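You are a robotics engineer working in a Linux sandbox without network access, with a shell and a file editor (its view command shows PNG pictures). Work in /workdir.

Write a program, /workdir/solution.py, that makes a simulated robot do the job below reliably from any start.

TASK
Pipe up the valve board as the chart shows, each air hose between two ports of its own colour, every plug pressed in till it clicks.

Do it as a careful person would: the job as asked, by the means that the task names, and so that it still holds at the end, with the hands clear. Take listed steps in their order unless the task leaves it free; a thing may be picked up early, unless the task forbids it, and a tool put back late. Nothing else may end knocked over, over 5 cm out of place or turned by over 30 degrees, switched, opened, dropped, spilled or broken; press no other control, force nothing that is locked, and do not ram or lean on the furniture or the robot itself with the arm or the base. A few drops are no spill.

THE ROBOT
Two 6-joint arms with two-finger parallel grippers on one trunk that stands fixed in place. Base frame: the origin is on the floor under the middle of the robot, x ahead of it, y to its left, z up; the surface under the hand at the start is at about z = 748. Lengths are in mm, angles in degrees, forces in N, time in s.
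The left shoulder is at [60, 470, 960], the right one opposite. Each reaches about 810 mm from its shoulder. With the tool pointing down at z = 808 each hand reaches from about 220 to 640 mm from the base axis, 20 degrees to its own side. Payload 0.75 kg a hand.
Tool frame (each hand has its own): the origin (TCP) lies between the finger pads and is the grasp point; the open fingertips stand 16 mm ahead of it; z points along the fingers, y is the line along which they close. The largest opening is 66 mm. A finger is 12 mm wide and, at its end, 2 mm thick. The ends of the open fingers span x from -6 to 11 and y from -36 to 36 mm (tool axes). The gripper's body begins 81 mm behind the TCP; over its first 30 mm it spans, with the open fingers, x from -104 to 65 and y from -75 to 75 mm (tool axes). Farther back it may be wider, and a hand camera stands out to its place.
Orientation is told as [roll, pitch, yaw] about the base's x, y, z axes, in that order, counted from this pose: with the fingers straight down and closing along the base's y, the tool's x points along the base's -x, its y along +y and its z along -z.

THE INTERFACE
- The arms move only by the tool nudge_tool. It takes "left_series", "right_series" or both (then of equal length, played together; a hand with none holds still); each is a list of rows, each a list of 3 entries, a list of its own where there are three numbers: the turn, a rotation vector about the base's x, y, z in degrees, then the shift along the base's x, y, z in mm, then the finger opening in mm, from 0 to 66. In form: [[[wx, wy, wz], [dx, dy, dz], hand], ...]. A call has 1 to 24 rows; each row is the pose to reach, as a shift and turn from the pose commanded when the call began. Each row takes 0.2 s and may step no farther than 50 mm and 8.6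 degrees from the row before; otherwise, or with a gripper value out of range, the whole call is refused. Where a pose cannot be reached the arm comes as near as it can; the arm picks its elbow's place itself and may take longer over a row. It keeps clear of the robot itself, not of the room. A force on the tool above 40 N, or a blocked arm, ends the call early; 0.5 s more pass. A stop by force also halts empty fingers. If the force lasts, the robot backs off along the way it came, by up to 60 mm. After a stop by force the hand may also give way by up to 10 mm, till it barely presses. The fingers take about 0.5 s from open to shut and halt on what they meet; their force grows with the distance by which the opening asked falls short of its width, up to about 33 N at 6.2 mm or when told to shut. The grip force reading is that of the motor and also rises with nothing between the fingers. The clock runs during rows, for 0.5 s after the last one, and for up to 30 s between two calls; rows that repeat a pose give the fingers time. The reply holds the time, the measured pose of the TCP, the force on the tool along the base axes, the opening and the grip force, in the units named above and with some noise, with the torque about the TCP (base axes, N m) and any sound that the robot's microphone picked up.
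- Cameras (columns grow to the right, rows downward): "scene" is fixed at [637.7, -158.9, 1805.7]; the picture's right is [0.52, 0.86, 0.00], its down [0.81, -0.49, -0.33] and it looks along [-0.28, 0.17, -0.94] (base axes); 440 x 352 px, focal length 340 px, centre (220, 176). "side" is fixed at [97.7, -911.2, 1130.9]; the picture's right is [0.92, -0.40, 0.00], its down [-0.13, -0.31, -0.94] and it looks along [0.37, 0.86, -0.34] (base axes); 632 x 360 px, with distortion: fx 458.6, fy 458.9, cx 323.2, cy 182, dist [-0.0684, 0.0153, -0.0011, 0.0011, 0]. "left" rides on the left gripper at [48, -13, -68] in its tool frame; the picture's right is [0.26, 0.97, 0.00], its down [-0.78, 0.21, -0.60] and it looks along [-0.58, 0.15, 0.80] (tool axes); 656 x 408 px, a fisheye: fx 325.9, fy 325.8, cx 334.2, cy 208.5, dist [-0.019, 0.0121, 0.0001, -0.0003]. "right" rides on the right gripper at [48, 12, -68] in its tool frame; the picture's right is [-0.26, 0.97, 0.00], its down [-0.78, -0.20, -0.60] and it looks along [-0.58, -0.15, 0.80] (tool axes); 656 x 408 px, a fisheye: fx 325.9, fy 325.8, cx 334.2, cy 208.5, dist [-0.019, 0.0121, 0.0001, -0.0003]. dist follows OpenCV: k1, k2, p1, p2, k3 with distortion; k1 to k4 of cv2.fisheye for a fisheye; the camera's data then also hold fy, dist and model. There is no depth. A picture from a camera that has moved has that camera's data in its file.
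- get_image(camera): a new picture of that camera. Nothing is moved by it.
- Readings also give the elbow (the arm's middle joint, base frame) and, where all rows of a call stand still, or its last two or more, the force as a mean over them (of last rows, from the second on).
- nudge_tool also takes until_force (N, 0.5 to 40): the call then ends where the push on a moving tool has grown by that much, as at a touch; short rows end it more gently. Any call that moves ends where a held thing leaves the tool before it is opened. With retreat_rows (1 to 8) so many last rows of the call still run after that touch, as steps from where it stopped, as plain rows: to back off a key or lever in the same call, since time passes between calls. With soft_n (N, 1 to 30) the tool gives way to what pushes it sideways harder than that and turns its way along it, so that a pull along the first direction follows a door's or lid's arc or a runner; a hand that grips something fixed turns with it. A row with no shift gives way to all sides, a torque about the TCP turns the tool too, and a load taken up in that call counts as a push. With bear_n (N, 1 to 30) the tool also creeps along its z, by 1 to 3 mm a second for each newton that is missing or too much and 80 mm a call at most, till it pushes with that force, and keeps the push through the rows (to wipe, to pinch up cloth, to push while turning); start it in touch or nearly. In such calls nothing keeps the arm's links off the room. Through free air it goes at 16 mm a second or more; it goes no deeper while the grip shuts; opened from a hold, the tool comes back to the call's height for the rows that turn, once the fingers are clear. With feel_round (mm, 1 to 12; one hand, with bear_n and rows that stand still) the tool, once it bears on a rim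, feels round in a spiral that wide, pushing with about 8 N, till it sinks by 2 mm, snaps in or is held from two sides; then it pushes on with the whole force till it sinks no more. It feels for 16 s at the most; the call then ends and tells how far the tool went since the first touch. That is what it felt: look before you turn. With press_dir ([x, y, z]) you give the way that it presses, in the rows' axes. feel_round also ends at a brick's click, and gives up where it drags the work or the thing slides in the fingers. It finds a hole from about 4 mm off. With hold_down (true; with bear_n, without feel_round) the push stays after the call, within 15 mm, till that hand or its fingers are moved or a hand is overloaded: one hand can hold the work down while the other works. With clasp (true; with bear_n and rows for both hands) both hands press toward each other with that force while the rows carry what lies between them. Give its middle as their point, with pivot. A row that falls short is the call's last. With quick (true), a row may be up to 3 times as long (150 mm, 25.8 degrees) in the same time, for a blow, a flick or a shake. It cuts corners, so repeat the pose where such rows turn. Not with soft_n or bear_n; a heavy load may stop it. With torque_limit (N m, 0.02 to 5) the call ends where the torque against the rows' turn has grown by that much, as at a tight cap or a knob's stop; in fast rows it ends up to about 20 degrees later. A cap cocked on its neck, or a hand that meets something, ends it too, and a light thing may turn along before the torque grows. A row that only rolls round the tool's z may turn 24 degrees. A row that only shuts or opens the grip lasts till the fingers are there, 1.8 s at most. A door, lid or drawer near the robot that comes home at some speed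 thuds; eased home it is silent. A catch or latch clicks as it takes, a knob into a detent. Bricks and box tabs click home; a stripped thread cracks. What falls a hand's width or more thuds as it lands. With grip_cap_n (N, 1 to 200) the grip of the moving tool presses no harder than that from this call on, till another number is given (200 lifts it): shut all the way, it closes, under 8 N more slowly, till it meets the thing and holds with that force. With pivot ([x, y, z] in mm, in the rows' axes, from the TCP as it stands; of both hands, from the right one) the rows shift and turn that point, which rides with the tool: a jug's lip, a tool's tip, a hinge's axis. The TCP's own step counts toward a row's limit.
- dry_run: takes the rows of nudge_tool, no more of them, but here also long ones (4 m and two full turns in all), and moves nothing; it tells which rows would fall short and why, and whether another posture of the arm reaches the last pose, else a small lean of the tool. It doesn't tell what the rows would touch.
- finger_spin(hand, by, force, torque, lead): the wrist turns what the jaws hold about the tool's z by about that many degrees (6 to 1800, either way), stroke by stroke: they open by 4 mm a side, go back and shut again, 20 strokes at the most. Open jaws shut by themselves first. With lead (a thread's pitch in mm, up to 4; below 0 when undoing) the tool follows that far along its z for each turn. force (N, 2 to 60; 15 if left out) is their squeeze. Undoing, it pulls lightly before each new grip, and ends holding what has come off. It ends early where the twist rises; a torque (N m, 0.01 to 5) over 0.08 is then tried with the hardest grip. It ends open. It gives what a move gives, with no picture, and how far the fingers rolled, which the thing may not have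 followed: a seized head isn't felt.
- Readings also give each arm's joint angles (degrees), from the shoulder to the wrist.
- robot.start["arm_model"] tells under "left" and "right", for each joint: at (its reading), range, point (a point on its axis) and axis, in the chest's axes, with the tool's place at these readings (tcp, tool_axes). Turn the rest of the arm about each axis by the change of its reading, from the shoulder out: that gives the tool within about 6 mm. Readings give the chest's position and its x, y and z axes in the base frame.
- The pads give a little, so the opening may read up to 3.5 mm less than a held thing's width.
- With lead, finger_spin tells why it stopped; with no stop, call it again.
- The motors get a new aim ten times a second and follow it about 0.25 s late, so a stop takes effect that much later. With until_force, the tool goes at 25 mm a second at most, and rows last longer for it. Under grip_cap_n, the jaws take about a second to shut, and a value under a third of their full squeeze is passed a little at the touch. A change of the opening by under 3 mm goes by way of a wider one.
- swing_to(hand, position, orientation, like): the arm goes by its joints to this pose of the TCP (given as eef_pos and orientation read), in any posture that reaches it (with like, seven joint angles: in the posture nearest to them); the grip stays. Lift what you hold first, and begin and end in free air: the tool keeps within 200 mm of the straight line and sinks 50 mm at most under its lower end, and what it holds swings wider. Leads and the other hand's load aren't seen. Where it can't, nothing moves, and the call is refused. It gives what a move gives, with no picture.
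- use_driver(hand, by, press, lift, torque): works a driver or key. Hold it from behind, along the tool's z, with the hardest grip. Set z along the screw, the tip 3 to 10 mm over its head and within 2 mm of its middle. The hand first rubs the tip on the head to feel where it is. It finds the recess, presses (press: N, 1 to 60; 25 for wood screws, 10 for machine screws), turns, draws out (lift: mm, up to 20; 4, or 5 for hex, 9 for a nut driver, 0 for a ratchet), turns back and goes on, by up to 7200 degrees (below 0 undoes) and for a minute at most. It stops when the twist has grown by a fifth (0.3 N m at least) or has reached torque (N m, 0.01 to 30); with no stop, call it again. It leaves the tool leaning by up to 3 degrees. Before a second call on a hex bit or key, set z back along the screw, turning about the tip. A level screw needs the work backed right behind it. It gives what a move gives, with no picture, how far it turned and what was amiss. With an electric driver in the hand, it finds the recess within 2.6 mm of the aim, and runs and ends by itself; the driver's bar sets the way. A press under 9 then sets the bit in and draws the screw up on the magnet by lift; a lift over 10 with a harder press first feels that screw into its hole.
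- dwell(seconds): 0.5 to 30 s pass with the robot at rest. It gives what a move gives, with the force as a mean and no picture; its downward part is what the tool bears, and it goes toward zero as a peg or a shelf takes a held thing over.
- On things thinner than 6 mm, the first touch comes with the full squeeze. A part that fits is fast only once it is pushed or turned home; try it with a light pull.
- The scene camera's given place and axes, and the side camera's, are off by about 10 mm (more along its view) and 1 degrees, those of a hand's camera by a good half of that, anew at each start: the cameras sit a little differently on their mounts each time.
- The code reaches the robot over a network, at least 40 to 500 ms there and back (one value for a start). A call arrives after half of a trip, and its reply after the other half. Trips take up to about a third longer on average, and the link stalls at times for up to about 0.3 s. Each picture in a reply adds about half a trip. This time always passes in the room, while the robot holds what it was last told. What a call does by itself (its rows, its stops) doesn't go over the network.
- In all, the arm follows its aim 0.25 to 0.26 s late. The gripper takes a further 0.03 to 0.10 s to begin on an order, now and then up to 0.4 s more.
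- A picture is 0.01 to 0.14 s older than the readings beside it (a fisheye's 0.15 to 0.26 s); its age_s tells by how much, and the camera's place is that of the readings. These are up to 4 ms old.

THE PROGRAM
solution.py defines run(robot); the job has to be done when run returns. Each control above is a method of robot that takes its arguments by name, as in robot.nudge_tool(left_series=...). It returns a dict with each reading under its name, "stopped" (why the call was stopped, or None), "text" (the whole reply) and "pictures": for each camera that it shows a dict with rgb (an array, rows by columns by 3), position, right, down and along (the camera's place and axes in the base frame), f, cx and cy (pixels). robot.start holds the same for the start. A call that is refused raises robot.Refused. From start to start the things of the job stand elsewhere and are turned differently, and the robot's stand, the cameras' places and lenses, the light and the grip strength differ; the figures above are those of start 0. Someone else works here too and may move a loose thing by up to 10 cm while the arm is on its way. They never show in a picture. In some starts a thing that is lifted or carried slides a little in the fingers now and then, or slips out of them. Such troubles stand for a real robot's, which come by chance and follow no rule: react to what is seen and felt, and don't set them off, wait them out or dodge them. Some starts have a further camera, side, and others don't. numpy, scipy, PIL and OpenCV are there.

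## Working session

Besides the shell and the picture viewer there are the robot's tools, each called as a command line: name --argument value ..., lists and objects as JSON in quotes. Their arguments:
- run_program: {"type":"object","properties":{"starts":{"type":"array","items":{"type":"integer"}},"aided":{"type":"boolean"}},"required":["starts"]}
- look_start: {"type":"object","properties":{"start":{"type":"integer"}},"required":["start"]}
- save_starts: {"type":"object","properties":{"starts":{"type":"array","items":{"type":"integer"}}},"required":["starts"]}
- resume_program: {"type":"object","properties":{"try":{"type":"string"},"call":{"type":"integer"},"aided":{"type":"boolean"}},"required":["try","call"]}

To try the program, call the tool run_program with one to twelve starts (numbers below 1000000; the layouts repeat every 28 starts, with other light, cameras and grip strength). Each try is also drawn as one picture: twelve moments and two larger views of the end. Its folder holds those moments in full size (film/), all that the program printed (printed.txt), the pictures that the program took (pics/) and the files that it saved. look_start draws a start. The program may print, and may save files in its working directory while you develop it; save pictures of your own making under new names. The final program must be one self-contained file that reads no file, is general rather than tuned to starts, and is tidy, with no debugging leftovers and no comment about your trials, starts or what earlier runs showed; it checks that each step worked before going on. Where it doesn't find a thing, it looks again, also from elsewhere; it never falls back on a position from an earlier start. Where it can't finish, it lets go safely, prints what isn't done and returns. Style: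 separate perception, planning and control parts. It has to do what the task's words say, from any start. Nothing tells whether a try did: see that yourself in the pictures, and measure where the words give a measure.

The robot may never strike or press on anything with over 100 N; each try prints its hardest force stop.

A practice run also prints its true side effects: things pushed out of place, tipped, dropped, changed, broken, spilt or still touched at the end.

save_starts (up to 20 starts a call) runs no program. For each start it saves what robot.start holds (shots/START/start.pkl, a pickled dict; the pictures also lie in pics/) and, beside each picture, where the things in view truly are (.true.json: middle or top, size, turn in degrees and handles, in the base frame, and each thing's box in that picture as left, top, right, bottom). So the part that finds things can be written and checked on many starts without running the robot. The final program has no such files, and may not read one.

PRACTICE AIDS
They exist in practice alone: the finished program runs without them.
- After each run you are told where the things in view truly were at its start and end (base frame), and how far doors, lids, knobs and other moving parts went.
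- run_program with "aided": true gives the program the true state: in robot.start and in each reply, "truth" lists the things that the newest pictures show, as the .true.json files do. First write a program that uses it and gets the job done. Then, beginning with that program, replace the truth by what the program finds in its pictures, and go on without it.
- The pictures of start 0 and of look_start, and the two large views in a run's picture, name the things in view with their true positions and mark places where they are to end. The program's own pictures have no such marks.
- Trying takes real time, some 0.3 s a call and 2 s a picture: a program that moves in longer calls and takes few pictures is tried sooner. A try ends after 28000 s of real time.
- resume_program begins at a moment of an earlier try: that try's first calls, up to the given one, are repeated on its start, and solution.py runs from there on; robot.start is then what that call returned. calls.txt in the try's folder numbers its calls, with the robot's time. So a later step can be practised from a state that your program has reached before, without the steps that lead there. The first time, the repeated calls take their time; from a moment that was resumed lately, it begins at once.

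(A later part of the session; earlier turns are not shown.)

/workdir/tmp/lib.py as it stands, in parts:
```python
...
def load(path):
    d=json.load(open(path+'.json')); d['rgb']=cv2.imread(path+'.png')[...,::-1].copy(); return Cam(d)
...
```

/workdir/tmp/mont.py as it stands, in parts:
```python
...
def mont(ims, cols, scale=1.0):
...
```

```bash
cd /workdir && cat > tmp/an7.py <<'EOF'
import pickle,numpy as np,re
for s in (0,2,5,10,13,20):
    start,log,marks=pickle.load(open(f'runs/007_start{s}/log.pkl','rb'))
    txt=open(f'runs/007_start{s}/log.txt').read()
    m=re.search(r'\] ([0-9A-Z ]+) (-?\d+) port \[(.*?)\]',txt); print('=====',s,m.groups() if m else None)
    port=np.array(m.group(3).split(),float)
    for i,(n,kw,r) in enumerate(log):
        if r.get('truth') and i>46:
            for t in r['truth']:
                if t['name']=='yellow hose plug' and np.linalg.norm(np.array(t['centre'])-port)<45 and i>100:
                    print(i+1,kw,np.round(np.array(t['centre'])-port,1),t['tilt'],t['yaw'],t['foot_top_z'])
        if 'text' in r and re.search('click|sound|thud|hear',r['text']): print(i+1,r['text'][-300:])
EOF
python3 tmp/an7.py; python3 - <<'EOF'
import pickle
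start,log,marks=pickle.load(open('/workdir/runs/007_start5/log.pkl','rb'))
print(log[111][2]['text']); print([k for k in log[111][2]])
EOF
cat runs/007_start5/printed.txt | head -30
```

```text
===== 0 ('1B', '-20', '536.51  -9.06 795.7 ')
102 {'camera': 'left'} [ 0.5  0.1 19.3] 8 -138.0 [795.0, 835.0]
103 {'left_series': [[[-0.16120482230807665, -0.12688360747481411, 0.04431770718624295], [0.14580957899613622, 0.08331817682464226, 1.9499644523871211], 0.0], [[-0.03923263259216196, 0.016173691467228496, 0.09902391441675186], [-0.23716365299821973, 0.7615598033343041, -0.33372233268414675], 0.0], [[0.09290915348283463, 0.14352343290260422, 0.1365015240088009], [-0.5734878460808659, 1.3711414108311004, -2.49120297063655], 0.0], [[0.2209237644614787, 0.26301851759227185, 0.16943906385335722], [-0.8746102193088063, 1.9288423835908262, -4.554220383598704], 0.0], [[0.34129289575165334, 0.37806031220732195, 0.2021542584043245], [-1.1487637465522766, 2.4467055070988977, -6.545381315162103], 0.0]]} [ 0.5  0.1 19.3] 8 -138.0 [795.0, 835.0]
104 {'left_series': [[[-0.3274357218561855, -0.7060785638400942, -0.15410041497280053], [1.3144916533005926, -1.2243379185997902, 6.824794527675294], 0.0], [[-0.22283061420779232, -0.600824838017907, -0.12436690971926023], [1.092247873783208, -0.9574441418114894, 5.201418186547016], 0.0], [[-0.12372099132187732, -0.49964782769977606, -0.09448923477921933], [0.8901690565500076, -0.7160709022840379, 3.624579554119009], 0.0], [[-0.02964699655291237, -0.40221890435350743, -0.06449883283350692], [0.7068193813195194, -0.4984036013597759, 2.0902283131511012], 0.0], [[0.06004340064507908, -0.3080504126054031, -0.0344185616267109], [0.5400097712866909, -0.30163206334418646, 0.592641071897333], 0.0], [[0.14615959363521885, -0.21652883591555167, -0.004265708113332267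], [0.38693253448752785, -0.1221248449422987, -0.8752367980591771], 0.0], [[0.2296218654809898, -0.12695412589947605, 0.02594625667197471], [0.24433483562199854, 0.044343626589103735, -2.3213683797227986], 0.0]]} [ 1.5 -0.9 19.3] 8 -138.0 [795.0, 835.0]
105 {'left_series': [[[-0.5882290228625638, -0.7131726514325468, -0.14845614823525008], [1.3566129009135466, -1.6798638030501252, 8.995477850843827], 0.0], [[-0.5791022774018086, -0.5595401889650552, -0.059958055619607445], [1.0595503908522232, -1.324830464362794, 7.03962235748827], 0.0], [[-0.5305112874296243, -0.4235248109201896, -0.0029236230994090675], [0.7790891478291542, -0.9917251743658895, 5.124975987722792], 0.0], [[-0.46904841941145997, -0.2959701909044348, 0.04199694175546743], [0.5132160669952555, -0.6777589432406081, 3.245902269827411], 0.0], [[-0.40454800749588327, -0.1733115762103686, 0.08212808104222839], [0.2609294200626664, -0.38097162979715904, 1.3987667342978511], 0.0], [[-0.34079184832721326, -0.05411754611584309, 0.12038247449509627], [0.022130541557316974, -0.100043952713051, -0.41840905703043063], 0.0], [[-0.2824592591041509, 0.059810338714200724, 0.15790783330325112], [-0.19189932304766444, 0.15016229253981805, -2.1798424739356506], 0.0], [[-0.23004495792484697, 0.16882702614982345, 0.1951820209455056], [-0.3815516606730398, 0.3701891231100447, -3.887364100714194], 0.0]]} [ 2.5 -0.9 18.3] 9 -138.0 [794.0, 834.0]
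106 {'left_series': [[[-0.4694623104379265, -0.8584881553249328, -0.30835215412684036], [1.5422174437627518, -1.966904062938422, 10.894723697663721], 0.0], [[-0.37528431486215036, -0.7489036020501354, -0.33757937535831656], [1.1795524629454803, -1.7680899183809657, 8.930869403290444], 0.0], [[-0.28683908487977516, -0.6359675178252137, -0.35823646635578305], [0.8239817584222919, -1.5646264082116303, 6.97918924868668], 0.0], [[-0.2025215164697545, -0.5203899244357789, -0.3719045143394127], [0.4738563259646753, -1.355660890790542, 5.0357138596339155], 0.0], [[-0.12123789609747028, -0.40268802291031525, -0.37979700497503915], [0.12797771549071513, -1.1409712167212653, 3.097812870241569], 0.0], [[-0.04224747360964489, -0.2832313075602312, -0.3828498018393147], [-0.21455571456681355, -0.9206967570326725, 1.1637125583442867], 0.0], [[0.03494217108308443, -0.16227460475961786, -0.3817847865964401], [-0.5544464837593068, -0.6951746373659873, -0.7678068129794156], 0.0], [[0.11064428347817061, -0.03998152920336772, -0.3771548254828257], [-0.8922618437276242, -0.46484040479948163, -2.6976039402557035], 0.0], [[0.185038226456924, 0.08355960628887127, -0.36937524402461547], [-1.228477053556162, -0.23016852162043833, -4.626301624608232], 0.0]]} [4.5 4.1 7.3] 8 -138.0 [783.0, 823.0]
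107 {'left_series': [[[-0.1490119534227075, -0.4395903367544234, 0.216882326448811], [3.587911509547098, 1.92703642917202, 4.4013315807087565], 0.0], [[-0.15852721148035298, -0.3314503868160591, 0.1851968373957024], [2.862448866519685, 1.4627336305941654, 2.9549159343800966], 0.0], [[-0.17644680492150222, -0.2295848923750331, 0.15350134184748174], [2.167893648073573, 0.9573897547179371, 1.5788347150617028], 0.0], [[-0.2019962915215785, -0.13335938981518336, 0.12177763165380046], [1.5013955416476392, 0.414455320753369, 0.2660990439580928], 0.0], [[-0.23410785861631903, -0.04192335168092686, 0.09001016024986142], [0.859001079161203, -0.16112937536309957, -0.9926716529193982], 0.0], [[-0.27148366916869754, 0.04573954225678307, 0.05818713770362342], [0.23589654621002865, -0.7632375833397909, -2.2087035266965813], 0.0]]} [4.5 3.1 7.3] 8 -138.0 [783.0, 824.0]
108 {'left_series': [[[-0.3109884191073168, -0.829085491698508, 0.12120404155877472], [4.82968262986526, 1.4719403789756704, 8.21014262118615], 0.0], [[-0.3187785645203192, -0.7697433824240866, 0.1306633052014106], [4.3887879475744285, 1.0862216656170531, 6.9489035020155825], 0.0], [[-0.30845827761961797, -0.7150236316448376, 0.1261942842151322], [3.950136733032423, 0.690683308286328, 5.695283056290464], 0.0], [[-0.29411920165434036, -0.6591953273646304, 0.11890744315435822], [3.5088520448067584, 0.292386855945324, 4.437378966502138], 0.0], [[-0.2791242821729559, -0.5999336772354147, 0.11217988920767298], [3.060194715490752, -0.10197430248164707, 3.16388643154869], 0.0], [[-0.26373252639521494, -0.5359847240291273, 0.10707106907735706], [2.599881762093446, -0.4864316368270103, 1.8647855435795009], 0.0], [[-0.24611296997941698, -0.46825185665472296, 0.10250785689153262], [2.1265110519124164, -0.8573507496345059, 0.5354962776514185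], 0.0], [[-0.22538493108118207, -0.39657327837651907, 0.09829205928583921], [1.637925799848631, -1.21131810391309, -0.829142258514139], 0.0]]} [5.5 2.1 8.3] 9 -138.0 [783.0, 824.0]
109 {'left_series': [[[-0.2568861120431227, -0.6774759334595989, 0.05955013113637307], [3.340876335650478, 1.047629740477344, 8.197099843725937], 0.0], [[-0.101481108371572, -0.5945960522204841, -0.02237975406210075], [2.6800164944596645, 1.189517177748865, 6.110348462111233], 0.0], [[0.021765317051248286, -0.495449830084057, -0.08350663503144816], [2.0326173027967798, 1.2915864588885277, 4.07738948372571], 0.0], [[0.1258328675742471, -0.38766478500366913, -0.1327039979283935], [1.3960246825960212, 1.3669671801757168, 2.0823144061566836], 0.0], [[0.21819250544782892, -0.2752629518323238, -0.17492647047783588], [0.7677534959669856, 1.4241751932351718, 0.11398268630978237], 0.0], [[0.30324052138093077, -0.16038836747629942, -0.21299245257707622], [0.14576737824438624, 1.4688176019136279, -1.8353619129195522], 0.0], [[0.3836199338054494, -0.04419374246276207, -0.2485348997310267], [-0.47150772766224236, 1.5046362644724312, -3.7711164680661113], 0.0], [[0.4609528454826144, 0.07269758954251251, -0.2825171717066281], [-1.0852534597855765, 1.534159182255447, -5.697045870251031], 0.0], [[0.5362545959454287, 0.1899476447149348, -0.3155177605352056], [-1.6963430565103863, 1.5591133013286118, -7.615786950666461], 0.0]]} [5.5 0.1 8.3] 9 -138.0 [783.0, 824.0]
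110 {'left_series': [[[-0.7350947833115323, -1.266518214978095, 0.1825889235327069], [4.877223171400146, -1.1104358734099833, 14.893503629627048], 0.0], [[-0.7313578365626261, -1.1149889472130978, 0.21814496536860695], [4.405549615690234, -0.9884308140302203, 13.124606296450565], 0.0], [[-0.7030878510930552, -0.9711484694990596, 0.23650391697746667], [3.933441792562803, -0.8661163946335435, 11.354854118990716], 0.0], [[-0.6607484742874437, -0.831663717947252, 0.24499650696101907], [3.46098641271044, -0.7435599409327693, 9.584436107366173], 0.0], [[-0.6101771430018909, -0.6946820450717041, 0.2477180247492008], [2.988247755675843, -0.6208170289582249, 7.813494194811938], 0.0], [[-0.554694769054319, -0.5591554494992137, 0.24700045456736378], [2.515275947312034, -0.4979342307885375, 6.042139450337345], 0.0], [[-0.49622676599875815, -0.42448159591723794, 0.24419619083500058], [2.0421119894130015, -0.37495159458040206, 4.270462418789975], 0.0], [[-0.43591023189369454, -0.290309451020432, 0.24010329742780462], [1.568790916899161, -0.2519047019757856, 2.498539903613846], 0.0], [[-0.37442900588303973, -0.15643209597896063, 0.23520058063283747], [1.0953438910530622, -0.12882636346249043, 0.7264396318100808], 0.0], [[-0.3122019431238443, -0.022726577549275016, 0.22977988167386673], [0.6217997171244178, -0.005748075468584801, -1.045776290298818], 0.0], [[-0.2494905949686989, 0.11088038568020409, 0.22402181860954573], [0.14818608796826993, 0.1172986331437933, -2.8180485485431745], 0.0], [[-0.18646186836639828, 0.24443222223392025, 0.21803986456017901], [-0.32546925433518936, 0.24028085021879164, -4.590318037411407], 0.0]]} [ 5.5 -0.9  8.3] 9 -138.0 [783.0, 824.0]
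111 {'camera': 'left'} [ 5.5 -0.9  8.3] 9 -138.0 [783.0, 824.0]
112 {'left_series': [[[-1.2653905283627687, -1.426275551432185, -0.04146998397310907], [3.887354674430412, -3.3648442083322103, 26.90797206211937], 0.0], [[-2.5264347555261675, -2.850986634568088, -0.07044234632992805], [7.107168559465663, -5.8515300040113765, 53.959312649946924], 0.0], [[-2.096693094154599, -2.279353674812018, -0.007455935662665988], [5.3666800484982105, -4.580742877984344, 54.253819241251676], 0.0], [[-1.6756219507364711, -1.6964439271394125, 0.03549925530634473], [3.583292894729766, -3.380687606367462, 54.5304109429585], 0.0]]} [ 3.5  3.1 12.3] 8 -138.0 [788.0, 828.0]
113 {'left_series': [[[-0.10126305376185013, -0.18928435134770902, 0.009270119051689125], [1.7145640351282054, 0.42383051326966115, 3.6469447858637523], 0.0], [[-0.06206129150850195, 0.06381473558925381, -0.1273575058292774], [-0.35990071683386304, -0.290463772111587, 3.8522743134417397], 0.0]]} [ 3.5  4.1 14.3] 8 -138.0 [790.0, 830.0]
114 {'left_series': [[[-0.020786441368679173, -0.11662316371938093, 0.05654670760697102], [1.8365305412758062, 0.8105345464170544, 2.2864621040048405], 0.0], [[-0.05224637650101097, 0.05501143101674414, -0.10834057747944734], [-0.3270986933482618, -0.21832342704758823, 3.8669352600099955], 0.0]]} [ 3.5  6.1 17.3] 8 -137.0 [793.0, 833.0]
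115 {'camera': 'left'} [ 3.5  6.1 17.3] 8 -137.0 [793.0, 833.0]
116 {'left_series': [[[2.0514076585507772, 1.1394906959053503, 0.329123531830599], [0.3628888202968028, 6.126814468966382, -32.06360309521142], 0.0], [[1.8846610510702022, 1.116548962988368, 0.21572325875288423], [-0.11679758143168328, 4.621065288364965, -33.00403482581282], 0.0], [[1.734182858263582, 1.1062566527099003, 0.10203912139224708], [-0.6560693528110733, 3.189481602317345, -34.08544420653766], 0.0], [[1.602084024754356, 1.1101613923941476, -0.011884119573635709], [-1.262117277603238, 1.8423445053544594, -35.32574841025007], 0.0]]} [ 3.5  5.1 12.3] 8 -138.0 [788.0, 828.0]
117 {'left_series': [[[0.0, 0.0, 0.0], [0.0, 0.0, 0.0], 30.0], [[0.0, 0.0, 0.0], [0.0, 0.0, 0.0], 30.0], [[0.0, 0.0, 0.0], [0.0, 0.0, 0.0], 30.0]]} [19.5  0.1 -9.7] 32 -122.0 [766.0, 806.0]
118 {'camera': 'left'} [19.5  0.1 -9.7] 32 -121.0 [766.0, 806.0]
119 {'left_series': [[[-1.62410638393991, -1.5350719567071294, 0.16018339849894764], [-5.04224503301316, 1.6148277702909297, 33.80177839922817], 30.0], [[-1.6299092624447555, -1.5489912062373286, 0.15472859216102153], [-12.84310462785777, 4.617904138396124, 38.8926112185743], 30.0], [[-1.6334962580525065, -1.5558603209174509, 0.1484166495328089], [-20.64961403392408, 7.619417649040351, 43.97244067461543], 30.0], [[-1.63474642886175, -1.5562015843606596, 0.14164064031366935], [-28.460279338750752, 10.62049187467612, 49.042847274405176], 30.0], [[-1.6335873262094152, -1.5505089867863406, 0.13471667843437155], [-36.27375797489992, 13.621959658969791, 54.105359091208584], 30.0], [[-1.6335873262094152, -1.5505089867863406, 0.13471667843437155], [-36.27375797489992, 13.621959658969791, 54.105359091208584], 30.0], [[-1.6335873262094152, -1.5505089867863406, 0.13471667843437155], [-36.27375797489992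, 13.621959658969791, 54.105359091208584], 30.0], [[-1.6335873262094152, -1.5505089867863406, 0.13471667843437155], [-36.27375797489992, 13.621959658969791, 54.105359091208584], 30.0]]} [14.5  3.1 -6.7] 45 -136.0 [771.0, 807.0]
120 {'camera': 'left'} [14.5  3.1 -6.7] 45 -136.0 [771.0, 807.0]
121 {'left_series': [[[0.4116469322621061, 0.0688512015708019, 0.05415735605427065], [-7.131018614355412, 3.3752218667501808, 7.167896727408106], 66.0], [[0.39723346633694706, 0.1492039228169326, 0.04350388214372067], [-14.018417268456574, 6.132187198600478, 15.723690261117781], 66.0], [[0.38524915674346905, 0.23435645254192713, 0.03295697278822536], [-20.90143046518085, 8.886566418387423, 24.27233144224533], 66.0], [[0.37542957413651207, 0.3238614335185363, 0.022391480848076326], [-27.77935966678308, 11.63729278248118, 32.81574487159651], 66.0], [[0.3675034195725152, 0.4172765564497879, 0.011676470119484446], [-34.65154486963195, 14.383293589172654, 41.35583744527548], 66.0], [[0.36119519716315346, 0.5141588968524878, 0.0006827510611580967], [-41.51734571451425, 17.12351683456299, 49.89451142831285], 66.0], [[0.3562283315245692, 0.6140615851127534, -0.010710282016472547], [-48.37612764721109, 19.85695702819352, 58.43366980330302], 66.0], [[0.3562283315245692, 0.6140615851127534, -0.010710282016472547], [-48.37612764721109, 19.85695702819352, 58.43366980330302], 66.0], [[0.3562283315245692, 0.6140615851127534, -0.010710282016472547], [-48.37612764721109, 19.85695702819352, 58.43366980330302], 66.0], [[0.3562283315245692, 0.6140615851127534, -0.010710282016472547], [-48.37612764721109, 19.85695702819352, 58.43366980330302], 66.0], [[0.3562283315245692, 0.6140615851127534, -0.010710282016472547], [-48.37612764721109, 19.85695702819352, 58.43366980330302], 66.0], [[0.3562283315245692, 0.6140615851127534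, -0.010710282016472547], [-48.37612764721109, 19.85695702819352, 58.43366980330302], 66.0]]} [28.5 -3.9 -9.7] 85 -126.0 [776.0, 797.0]
122 {'camera': 'left'} [28.5 -3.9 -9.7] 85 -126.0 [776.0, 797.0]
123 {'camera': 'side'} [28.5 -3.9 -9.7] 85 -126.0 [776.0, 797.0]
124 {'camera': 'scene'} [28.5 -3.9 -9.7] 85 -126.0 [776.0, 797.0]
125 {'right_series': [[[1.428657864363859, -0.23663656203042419, 2.627716564717115], [13.413774952220308, 15.791225261621662, -0.9494515380288249], 66.0], [[5.35038612489325, -0.3016901509202316, 8.129089389449572], [31.287654630968063, 44.39892629370206, -5.683213999208192], 66.0], [[9.225036254529254, -0.9237376625180362, 13.073845985116478], [49.85613710413577, 72.60197057343237, -11.675568659951296], 66.0], [[12.926499675134629, -2.0734941676816376, 17.402293085527443], [69.0348942309979, 99.93154526331278, -19.26947256264566], 66.0], [[16.35020989086835, -3.708216735812468, 21.105365099665434], [88.80445723334594, 126.12136666375602, -28.880447198449247], 66.0], [[19.38171110421479, -5.76728787814303, 24.180540279260853], [109.03767051389997, 150.8561850510298, -40.9365626738263], 66.0], [[21.902563343487312, -8.16641827874801, 26.638122382397853], [129.47704935608448, 173.77251715147213, -55.83636203953347], 66.0], [[23.801749011028452, -10.794675075544708, 28.50819366961381], [149.7243404810851, 194.47583352823222, -73.88844498194794], 66.0], [[24.991885156024214, -13.517463507561995, 29.845988058934243], [169.25655160921104, 212.57882612912965, -95.24285718077704], 66.0], [[25.42605919954137, -16.18747814398486, 30.732537169760665], [187.47765034279445, 227.75600611044376, -119.83755539316712], 66.0], [[25.38711021862945, -17.209248292973555, 30.983193211391928], [194.27208201366705, 232.96124506965384, -130.5375993909811], 66.0], [[25.38711021862945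, -17.209248292973555, 30.983193211391928], [194.27208201366705, 232.96124506965384, -130.5375993909811], 66.0], [[25.38711021862945, -17.209248292973555, 30.983193211391928], [194.27208201366705, 232.96124506965384, -130.5375993909811], 66.0], [[25.38711021862945, -17.209248292973555, 30.983193211391928], [194.27208201366705, 232.96124506965384, -130.5375993909811], 66.0]]} [28.5 -3.9 -9.7] 85 -126.0 [776.0, 797.0]
< truncated lines 26-106 >
...3135262899182], 66.0], [[22.412587081895584, -15.52662911884914, 24.073886116195236], [183.69069868887732, 256.8880121542989, -67.41751449472122], 66.0], [[23.504761481413997, -17.544742245086013, 25.07644627760995], [196.53166244381077, 281.1546780657481, -87.70596518210755], 66.0], [[24.23547706161493, -19.53424523528781, 25.844618140727405], [207.42958302356908, 303.9059026133886, -110.74709441837012], 66.0], [[24.421968789317038, -20.31337438003556, 26.092966588806], [211.19750144933892, 312.5016395604302, -120.70091050602741], 66.0], [[24.421968789317038, -20.31337438003556, 26.092966588806], [211.19750144933892, 312.5016395604302, -120.70091050602741], 66.0], [[24.421968789317038, -20.31337438003556, 26.092966588806], [211.19750144933892, 312.5016395604302, -120.70091050602741], 66.0], [[24.421968789317038, -20.31337438003556, 26.092966588806], [211.19750144933892, 312.5016395604302, -120.70091050602741], 66.0]]} [-2.5  0.1 12.3] 115 -130.0 [793.0, 825.0]
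126 {'camera': 'right'} [-2.5  0.1 12.3] 115 -130.0 [793.0, 825.0]
===== 13 ('SHUTTLE B', '-30', ' 333.36 -177.53  797.21')
102 {'left_series': [[[-0.6114836388548093, -0.8218644477205795, -0.27958373309606593], [1.1840265227256168, -1.868570742509462, 10.434636826047608], 0.0], [[-0.5063701967000108, -0.6717762062338947, -0.2604858034920842], [0.8605895653017797, -1.383793769281965, 8.236315490297557], 0.0], [[-0.40916424654673783, -0.5377800355173615, -0.24546891638952006], [0.573538476900012, -0.9735483403135845, 6.2275961368541175], 0.0], [[-0.3140003945236153, -0.41323124169799935, -0.2319197867587844], [0.30885405489698314, -0.5969035998701884, 4.317780349146233], 0.0], [[-0.2186338391963812, -0.29441882283279835, -0.2185680703477024], [0.058623934753995854, -0.23453149566921638, 2.4612077275999127], 0.0], [[-0.1223260266342281, -0.1791979787075566, -0.20484173466340425], [-0.1818459062144484, 0.12265000642321411, 0.6341710356198291], 0.0], [[-0.024945469500341204, -0.0662890094597185, -0.19052436225667363], [-0.4154705481419114, 0.4788078783006995, -1.176004115139449], 0.0], [[0.07341419805000493, 0.045094404602294406, -0.17557398590698078], [-0.6441340612998374, 0.835741841766378, -2.9762831377709063], 0.0], [[0.17259338811019123, 0.15544856700136167, -0.1600282854682518], [-0.8690954451390098, 1.1941192838248753, -4.770591157351419], 0.0], [[0.27243056526254805, 0.26509461347563346, -0.14395591415152761], [-1.091219419937488, 1.5540815106312493, -6.5611993161198825], 0.0], [[0.37278404358774264, 0.3742450649627119, -0.12740086947633655], [-1.31076251383206, 1.9156878091867213, -8.349450732811192], 0.0]]} [ 8.6 -0.5  7.8] 16 149.0 [785.0, 825.0]
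103 {'left_series': [[[-0.5900012021125924, -0.5059578663229024, -0.056344664277221006], [2.405356588048562, -1.5746763874105056, 7.5854557618088165], 0.0], [[-0.4598512575751353, -0.4354302705395407, -0.010790858211732618], [1.9439059881697176, -1.188356415327604, 5.811767594860839], 0.0], [[-0.3295548593546823, -0.36488848003636615, 0.03492919130398386], [1.482670534057661, -0.8013341010308466, 4.037598171385525], 0.0], [[-0.19917356743189807, -0.2943256806076358, 0.08075258314799663], [1.0215567088034732, -0.4139315177893934, 2.2631356745655467], 0.0], [[-0.06874689421011343, -0.22374003923569222, 0.12664151572004187], [0.5605142108420296, -0.026354104235679188, 0.4885175916672324], 0.0], [[0.06169846772469197, -0.15313258307182093, 0.17257323425246518], [0.0995185379135819, 0.3612610991487202, -1.286147264063402], 0.0], [[0.19214290109336374, -0.08250592908687013, 0.21853399534014675], [-0.36143934430219815, 0.7488156244848199, -3.060764361547399], 0.0]]} [8.6 0.5 6.8] 16 149.0 [784.0, 824.0]
104 {'left_series': [[[-0.8114062961241626, -1.0699818020786316, -0.41887351592705363], [3.4292464756392746, -2.946616435873864, 11.63986806395883], 0.0], [[-0.8650237553709785, -0.958833790107195, -0.3612267123106788], [3.095373291890155, -3.200209105462477, 10.751255225066188], 0.0], [[-0.8917369586452634, -0.8442111302050205, -0.3068427908271885], [2.741273613134126, -3.3669708796867326, 9.699572507736093], 0.0], [[-0.8938016594113202, -0.7260797355452234, -0.255028366487483], [2.368277500456543, -3.452125501732098, 8.495219240009874], 0.0], [[-0.8741923598493155, -0.6047091207611944, -0.20525252617588566], [1.9784691314289375, -3.4643842798257083, 7.155110092186078], 0.0], [[-0.8362462152687784, -0.4805651736643387, -0.15711606841641373], [1.5743669019486788, -3.4144520202095805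, 5.6998097186369705], 0.0], [[-0.7833394308189269, -0.3542075335154288, -0.11032463370579929], [1.158622281115413, -3.3136924457270425, 4.150960730512452], 0.0], [[-0.718631848889652, -0.22620226288644704, -0.06466469555148409], [0.7337700101902556, -3.1730651273122703, 2.5292499517302076], 0.0]]} [8.6 0.5 6.8] 16 149.0 [784.0, 824.0]
105 {'left_series': [[[-0.7822763840680633, -1.0084578809154845, -0.24407467649786357], [3.2584569235784784, -1.9304182387493256, 12.816999784893142], 0.0], [[-0.7050241849011437, -0.8957401742284595, -0.22893132790010684], [2.8837839334182718, -1.7748540482924113, 10.981609885163834], 0.0], [[-0.6219217597673282, -0.7860607661294553, -0.21642329442556096], [2.5111752380344114, -1.6147687491524039, 9.145611843106735], 0.0], [[-0.5337833261446882, -0.6790400047145406, -0.20606979904754966], [2.140610591643963, -1.450451172414887, 7.309211537315377], 0.0], [[-0.4411694015408072, -0.5743978607734587, -0.19755234676883007], [1.7720288848117889, -1.2821223885145514, 5.472507149643661], 0.0], [[-0.3444315699992854, -0.4719523401484785, -0.1906895828793437], [1.4053624847315405, -1.1099531251255712, 3.6355495904374493], 0.0], [[-0.24446942808792183, -0.37120862203383115, -0.1848559716538425], [1.0405528972123648, -0.9340694389964028, 1.7983682732133275], 0.0], [[-0.14274565431403138, -0.27135615500723975, -0.1789665113427319], [0.6775567409786163, -0.7545565536018444, -0.03901771945720611], 0.0], [[-0.03931959406180708, -0.17236353589768433, -0.17300334409973653], [0.3163453678903352, -0.5714674108812687, -1.8765935891940444], 0.0], [[0.06570325010432211, -0.07417236066499965, -0.16689752134621902], [-0.043091988842888895, -0.3848178645023381, -3.7143479725757516], 0.0]]} [ 8.6 -1.5  6.8] 16 149.0 [784.0, 824.0]
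106 {'left_series': [[[-0.3665287703031541, -0.6851044954566, -0.10664411734846187], [1.7674647235410248, -1.202835107139549, 10.449185194981737], 0.0], [[-0.2917119032637058, -0.5885922569936407, -0.1049944029299534], [1.4951932736748859, -0.8770043679149353, 8.615315743488281], 0.0], [[-0.21680650651138403, -0.49202755512553115, -0.10332676310652335], [1.222822911528965, -0.5508539178125602, 6.780727803461332], 0.0], [[-0.14187381879489736, -0.3954096551496746, -0.10163479165367896], [0.9503833115197722, -0.22459058593994996, 4.945816038308294], 0.0], [[-0.06693751994933313, -0.29873060957049735, -0.0999127198372547], [0.6778748230221936, 0.10171502288761758, 3.110698805598531], 0.0], [[0.007991539825473147, -0.20198137632429314, -0.09815545536676082], [0.405289393384237, 0.42803870351463047, 1.2754105484764295], 0.0], [[0.08290706073786136, -0.10515410447998119, -0.09635871913581774], [0.13261809052551143, 0.7543714797461689, -0.5600348779548767], 0.0], [[0.15780650391195128, -0.008242605627892577, -0.09451918010764161], [-0.1401472188988464, 1.0807136782538578, -2.3956480026768077], 0.0], [[0.2326879230118736, 0.08875676205444527, -0.0926345466942989], [-0.4130114593929193, 1.4070651080169796, -4.231430025320606], 0.0], [[0.30755024165931744, 0.18584512406415613, -0.09070361535423134], [-0.6859763038521578, 1.7334250387797852, -6.067378468339257], 0.0], [[0.38239303441029837, 0.28302113658587025, -0.0887262648857597], [-0.9590401022842343, 2.0597913959990706, -7.90348602504605], 0.0], [[0.45721638559297406, 0.38028116951983215, -0.08670339965338514], [-1.2321980541435096, 2.3861604325889516, -9.739740375420979], 0.0]]} [ 8.6 -3.5  6.8] 17 149.0 [784.0, 824.0]
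107 {'left_series': [[[-1.2326856545598692, -1.6339634540257075, -0.44445912550514943], [3.592072837599517, -4.624387333272068, 19.90913522757728], 0.0], [[-1.1413102682061773, -1.5056581954916854, -0.3836713619003972], [3.350518924317612, -4.2071507185399355, 18.070491786648063], 0.0], [[-1.043687252807349, -1.3807345826839141, -0.32728893444431045], [3.1090825606795534, -3.7891176249660248, 16.231289416344453], 0.0], [[-0.9414133846618533, -1.2583741860455562, -0.2741629739836895], [2.867868259517536, -3.3704469231465737, 14.391853578424389], 0.0], [[-0.8356248835049025, -1.1379675803063125, -0.22347368481647492], [2.6269009340060165, -2.95125254905372, 12.552352049842057], 0.0], [[-0.7271368647462764, -1.0190696736267546, -0.17463733018539576], [2.386177005708987, -2.531633687479257, 10.712894325818525], 0.0], [[-0.6165390025553531, -0.9013575669220917, -0.12723900639636107], [2.1456826092216943, -2.111687689738062, 8.873570486181734], 0.0], [[-0.5042609805522784, -0.7845978292992688, -0.0809855231676394], [1.9054003155908958, -1.6915167648782585, 7.0344685746249525], 0.0], [[-0.3906173835433582, -0.6686229044035578, -0.0356728413606765], [1.6653120522419158, -1.2712327082212482, 5.195684878191287], 0.0], [[-0.29394426525635065, -0.5574042423065919, 0.008913802180930493], [1.4418490923308127, -0.9237581472945067, 3.4822752691486585], 0.0], [[-0.21405738201391097, -0.45075534638407966, 0.05281658510025115], [1.2348598885064348, -0.648728791449912, 1.8913448175171652], 0.0], [[-0.14903878297381068, -0.34814354100122497, 0.09603284990146324], [1.0426246428144168, -0.43883451431042886, 0.40852251041928866], 0.0], [[-0.09471726229900553, -0.24949608494639017, 0.13758618821158095], [0.8624459207358086, -0.2824316397175721, -0.9874211360015579], 0.0], [[-0.045865603980214116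, -0.15476306826683844, 0.17624204632636062], [0.6909152345958773, -0.164705468035919, -2.322576034541953], 0.0]]} [ 7.6 -4.5  6.8] 17 149.0 [783.0, 824.0]
108 {'camera': 'left'} [ 7.6 -4.5  6.8] 17 149.0 [783.0, 824.0]
109 {'left_series': [[[-1.849276652890461, -0.9225682532112636, -0.27015107380283837], [1.710817437148762, -5.301938596341728, 29.13658850111733], 0.0], [[-3.6952761531149965, -1.8560765799136243, -0.5193898532296487], [3.146813189656541, -9.389967914490995, 58.458455790449534], 0.0], [[-3.0179406056171083, -1.2926531100925787, -0.2981897321472755], [2.165340795221937, -7.091158139335306, 57.41170970550593], 0.0], [[-2.3408165082402994, -0.7294646893504385, -0.07680258408138792], [1.1837244077148625, -4.792600639997232, 56.368234735956776], 0.0]]} [ 3.6 -2.5 10.8] 16 149.0 [788.0, 828.0]
110 {'left_series': [[[-0.14918696310850293, -0.11582813486932894, -0.21407304639632346], [1.1795754468107589, -0.6891028571860147, 2.5864655714296987], 0.0], [[0.18184951199168767, 0.04398925119394022, 0.22771722198346933], [2.38682211898049, 1.5936070156731716, 1.7648440611933438], 0.0]]} [ 2.6 -2.5 11.8] 16 149.0 [788.0, 829.0]
111 {'left_series': [[[-0.5391753566644472, -0.0681383335923952, -0.43342973473358826], [-1.3591118862620988, -2.4268944848703313, 6.200262391502747], 0.0], [[-0.17589498958825625, -0.037743927905783535, 0.015899854165886775], [0.15932715396775166, -0.04881676944427227, 6.155398234250697], 0.0]]} [ 1.6 -1.5 14.8] 16 150.0 [791.0, 832.0]
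112 {'camera': 'left'} [ 1.6 -1.5 14.8] 16 150.0 [792.0, 832.0]
113 {'left_series': [[[1.961015857498834, 0.5092912318412225, -0.5462062098883911], [-3.594315441870094, 1.8253508361088961, -33.02285443431788], 0.0], [[1.9855994367007759, 0.45134594478157264, -0.3932538819904675], [-2.738894507290979, 2.1544446852769283, -34.25879962073304], 0.0], [[2.0028069029131887, 0.4027232813424942, -0.23599058315199697], [-1.8915647125945725, 2.4678616065015717, -35.48454283615615], 0.0], [[2.0269984946210613, 0.3564151204436255, -0.07829041593481889], [-1.0495810947259088, 2.806634358119254, -36.763733538572524], 0.0], [[2.067515650958061, 0.314031224652112, 0.07956909439674248], [-0.22064366319773399, 3.2061057815685103, -38.15959060840032], 0.0]]} [ 2.6 -2.5 11.8] 17 150.0 [789.0, 829.0]
===== 20 ('1B', '-60', '537.04  -8.16 796.31')
46 9
right_finger_force: 0.1
right_joint angles: [20.9, -25.9, 0.0, 128.1, 4.8, 64.7, -19.0]
right_elbow: [-10.3, -499.0, 1257.2]
left joints allow a turn about the tool's z of: [260.0, -80.0]
chest position: [0.1, -0.0, 960.0]
chest axes: [[1.0, 0.0, 0.0], [0.0, 1.0, 0.0], [0.0, 0.0, 1.0]]
heard: thud
time_s: 160.1
left_eef_pos: [336.2, -66.4, 814.8]
left_orientation: [-3.0, -55.6, -25.1]
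left_contact_force: [-8.5, 21.7, 20.5]
left_torque: [0.12, -0.11, -0.03]
left_width: 13.0
left_finger_force: 27.4
left_joint angles: [73.9, 45.0, 0.0, 87.4, -87.6, 35.9, 118.7]
left_elbow: [130.7, 225.8, 1127.6]
right_eef_pos: [303.5, -366.1, 1001.4]
right_orientation: [-1.8, -14.5, 40.2]
right_contact_force: [-0.6, 0.3, -0.8]
right_torque: [0.0, 0.01, -0.01]
right_width: 65.8
right_finger_force: 0.0
right_joint angles: [20.8, -26.1, 0.0, 127.8, 3.4, 64.0, -20.2]
right_elbow: [-12.2, -497.0, 1257.0]
left joints allow a turn about the tool's z of: [100.0, -50.0]
chest position: [-0.4, 0.3, 960.0]
chest axes: [[1.0, 0.0, 0.0003], [0.0, 1.0, -0.0004], [-0.0003, 0.0004, 1.0]]
['stopped', 'text', 'time_s', 'left_eef_pos', 'left_orientation', 'left_contact_force', 'left_torque', 'left_width', 'left_finger_force', 'left_joint angles', 'left_elbow', 'right_eef_pos', 'right_orientation', 'right_contact_force', 'right_torque', 'right_width', 'right_finger_force', 'right_joint angles', 'right_elbow', "left joints allow a turn about the tool's z of", 'chest position', 'chest axes', 'truth', 'pictures']
```

```bash
cd /workdir && grep -H TEXT runs/007_start*/log.txt | cut -c1-200; cat > tmp/an7.py <<'EOF'
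import pickle,numpy as np,re
for s in (2,5,10):
    start,log,marks=pickle.load(open(f'runs/007_start{s}/log.pkl','rb'))
    txt=open(f'runs/007_start{s}/log.txt').read()
    m=re.search(r'\] ([0-9A-Z ]+) (-?\d+) port \[(.*?)\]',txt); print('=====',s,m.groups() if m else None)
    port=np.array(m.group(3).split(),float); last=None
    for i,(n,kw,r) in enumerate(log):
        if r.get('truth') and i>46:
            for t in r['truth']:
                if t['name']=='yellow hose plug' and np.linalg.norm(np.array(t['centre'])-port)<45 and i>=100:
                    o=(np.round(np.array(t['centre'])-port,1).tolist(),t['tilt'],t['foot_top_z'])
                    if o!=last: print(i+1,*o)
                    last=o
EOF
python3 tmp/an7.py
```

```text
runs/007_start20/log.txt:[46 94s]    TEXT ['heard: thud']
runs/007_start20/log.txt:[48 95s]    TEXT ['stopped in row 1 (left hand): the held thing left the tool; the commanded pose is now the measured one']
===== 2 ('1B', '-20', '529.32  92.47 796.47')
101 [3.7, 1.5, 17.5] 0 [795.0, 833.0]
102 [3.7, 1.5, 15.5] 0 [793.0, 831.0]
104 [3.7, 1.5, 13.5] 0 [791.0, 829.0]
105 [3.7, 1.5, 12.5] 0 [790.0, 828.0]
106 [3.7, 1.5, 10.5] 1 [788.0, 827.0]
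107 [4.7, 0.5, 10.5] 4 [787.0, 827.0]
108 [5.7, 0.5, 10.5] 5 [787.0, 827.0]
109 [5.7, 0.5, 10.5] 7 [787.0, 827.0]
110 [6.7, 0.5, 9.5] 11 [786.0, 826.0]
111 [6.7, 0.5, 9.5] 12 [785.0, 826.0]
113 [2.7, 2.5, 10.5] 4 [787.0, 826.0]
114 [1.7, 2.5, 10.5] 6 [787.0, 826.0]
115 [1.7, 2.5, 10.5] 7 [787.0, 827.0]
118 [2.7, 1.5, 11.5] 2 [788.0, 827.0]
===== 5 ('SHUTTLE B', '-30', '332.49 -70.12 795.97')
101 [1.5, -2.9, 24.0] 2 [801.0, 839.0]
102 [1.5, -2.9, 19.0] 2 [796.0, 834.0]
103 [2.5, -2.9, 18.0] 1 [795.0, 833.0]
105 [2.5, -2.9, 17.0] 1 [794.0, 832.0]
106 [2.5, -2.9, 15.0] 1 [792.0, 830.0]
107 [2.5, -2.9, 13.0] 1 [790.0, 828.0]
108 [2.5, -2.9, 12.0] 1 [789.0, 827.0]
109 [3.5, -3.9, 12.0] 5 [788.0, 828.0]
110 [4.5, -3.9, 12.0] 7 [788.0, 827.0]
111 [4.5, -4.9, 11.0] 9 [787.0, 827.0]
112 [4.5, -4.9, 11.0] 11 [787.0, 827.0]
113 [5.5, -4.9, 11.0] 11 [787.0, 827.0]
114 [2.5, -2.9, 12.0] 2 [789.0, 827.0]
115 [1.5, -1.9, 12.0] 5 [789.0, 828.0]
116 [0.5, -0.9, 13.0] 10 [789.0, 829.0]
117 [0.5, -0.9, 13.0] 10 [789.0, 830.0]
118 [0.5, -0.9, 14.0] 9 [790.0, 831.0]
119 [3.5, 0.1, 14.0] 10 [790.0, 830.0]
121 [3.5, 0.1, 14.0] 9 [790.0, 830.0]
===== 10 ('1B', '-60', '538.5   88.93 796.72')
101 [-2.5, 2.1, 18.3] 141 [795.0, 836.0]
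102 [-3.5, 2.1, 18.3] 141 [795.0, 836.0]
103 [-3.5, 2.1, 17.3] 141 [794.0, 834.0]
104 [-2.5, 1.1, 16.3] 141 [793.0, 834.0]
105 [-1.5, 0.1, 16.3] 140 [793.0, 833.0]
106 [-1.5, 0.1, 16.3] 140 [792.0, 833.0]
107 [-1.5, -0.9, 16.3] 139 [792.0, 833.0]
108 [-0.5, -2.9, 14.3] 132 [792.0, 831.0]
109 [-0.5, -2.9, 14.3] 130 [792.0, 830.0]
110 [0.5, -3.9, 13.3] 126 [792.0, 828.0]
112 [-4.5, 3.1, 13.3] 123 [792.0, 828.0]
113 [-3.5, 4.1, 16.3] 123 [795.0, 830.0]
114 [-4.5, 3.1, 19.3] 123 [799.0, 834.0]
115 [-4.5, 3.1, 20.3] 123 [799.0, 834.0]
116 [-2.5, 2.1, 14.3] 124 [793.0, 828.0]
117 [-2.5, 0.1, 12.3] 115 [793.0, 825.0]
```

```bash
cd /workdir && ls runs/007_start2/pics | grep png | tr '\n' ' '; cat tmp/mont.py; python3 - <<'EOF'
import cv2,numpy as np,glob
fs=sorted(glob.glob('/workdir/runs/007_start2/pics/*_left.png'))
print(fs[-9:])
EOF
```

```text
000_left.png 000_right.png 000_scene.png 000_side.png 006_right.png 010_right.png 013_right.png 017_right.png 020_right.png 022_right.png 026_left.png 030_left.png 033_left.png 037_left.png 041_left.png 043_left.png 048_left.png 050_left.png 058_left.png 061_left.png 067_left.png 078_left.png 086_left.png 094_left.png 102_left.png 110_left.png 118_left.png 125_left.png 136_left.png 141_left.png 144_left.png 146_left.png 148_left.png 150_side.png 151_scene.png 153_right.png import sys, cv2, numpy as np
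def mont(ims, cols, scale=1.0):
    ims=[cv2.resize(i,None,fx=scale,fy=scale,interpolation=cv2.INTER_CUBIC if scale>1 else cv2.INTER_AREA) for i in ims]
    h=max(i.shape[0] for i in ims); w=max(i.shape[1] for i in ims)
    rows=(len(ims)+cols-1)//cols
    out=np.zeros((rows*h,cols*w,3),np.uint8)
    for k,i in enumerate(ims):
        if i.ndim==2: i=cv2.cvtColor(i,cv2.COLOR_GRAY2BGR)
        r,c=divmod(k,cols); out[r*h:r*h+i.shape[0],c*w:c*w+i.shape[1]]=i
    return out
if __name__=='__main__':
    out,cols,scale=sys.argv[1],int(sys.argv[2]),float(sys.argv[3])
    cv2.imwrite(out,mont([cv2.imread(f) for f in sys.argv[4:]],cols,scale))
['/workdir/runs/007_start2/pics/102_left.png', '/workdir/runs/007_start2/pics/110_left.png', '/workdir/runs/007_start2/pics/118_left.png', '/workdir/runs/007_start2/pics/125_left.png', '/workdir/runs/007_start2/pics/136_left.png', '/workdir/runs/007_start2/pics/141_left.png', '/workdir/runs/007_start2/pics/144_left.png', '/workdir/runs/007_start2/pics/146_left.png', '/workdir/runs/007_start2/pics/148_left.png']
```

```bash
cd /workdir && python3 - <<'EOF'
import cv2,numpy as np,sys
sys.path.insert(0,'tmp'); from mont import mont
ims=[cv2.imread(f'runs/007_start2/pics/{n}_left.png')[120:330,230:470] for n in ('058','125','136','141','144','146')]
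cv2.imwrite('tmp/a.png',mont(ims,3,2.0))
EOF
```

```text
(no output)
```

View /workdir/tmp/a.png

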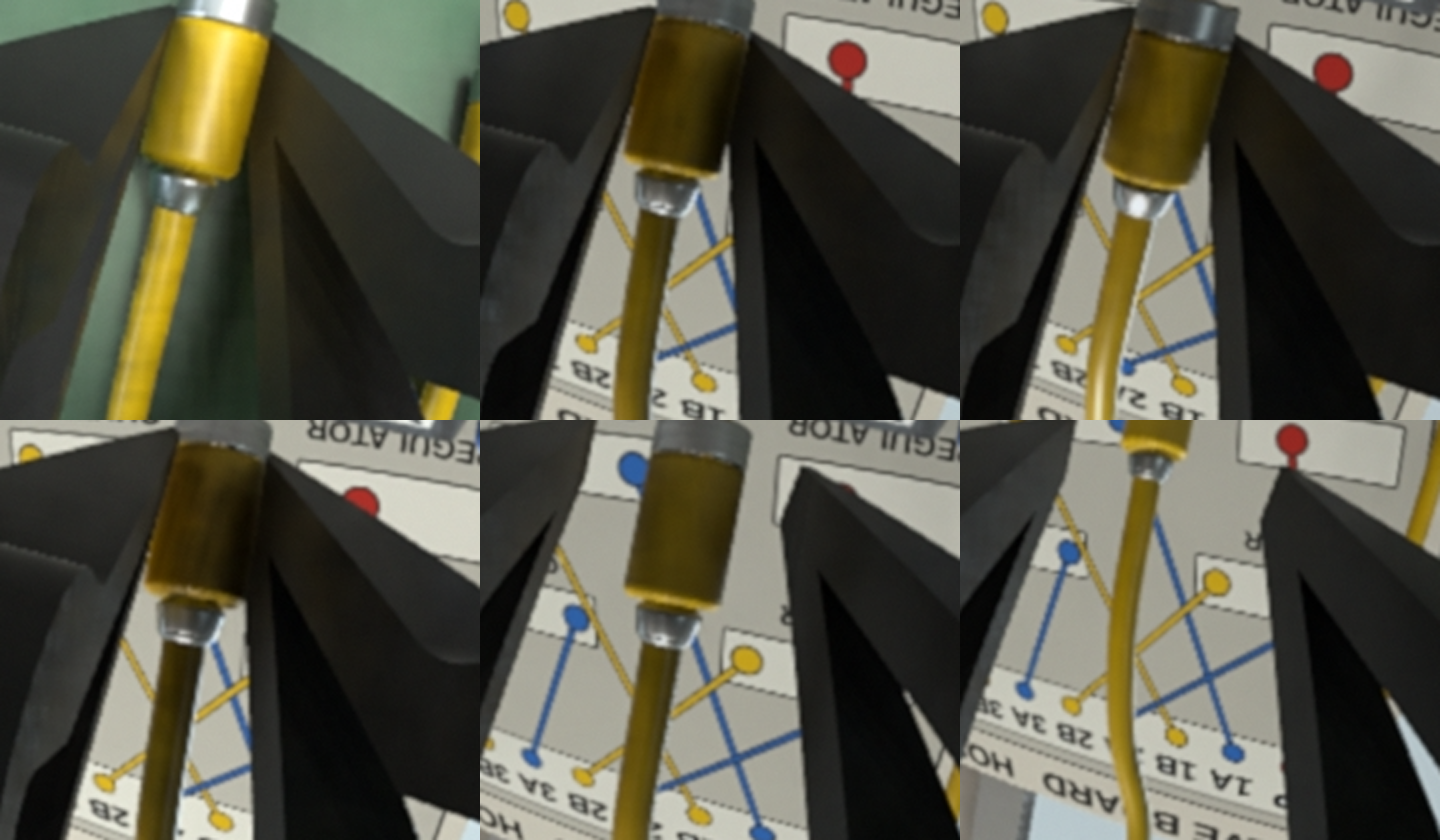

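```bash
cd /workdir && python3 - <<'EOF'
import cv2,numpy as np,sys
sys.path.insert(0,'tmp'); from mont import mont
ims=[cv2.imread(f'runs/007_start2/pics/{n}_left.png')[40:190,270:420][::-1,::-1] for n in ('067','125','136','141','144','146')]
ims+=[cv2.imread(f)[40:190,270:420][::-1,::-1] for f in sorted(__import__('glob').glob('runs/007_start5/pics/*_left.png'))[-6:]]
cv2.imwrite('tmp/a.png',mont(ims,6,1.7))
EOF
```

```text
(no output)
```

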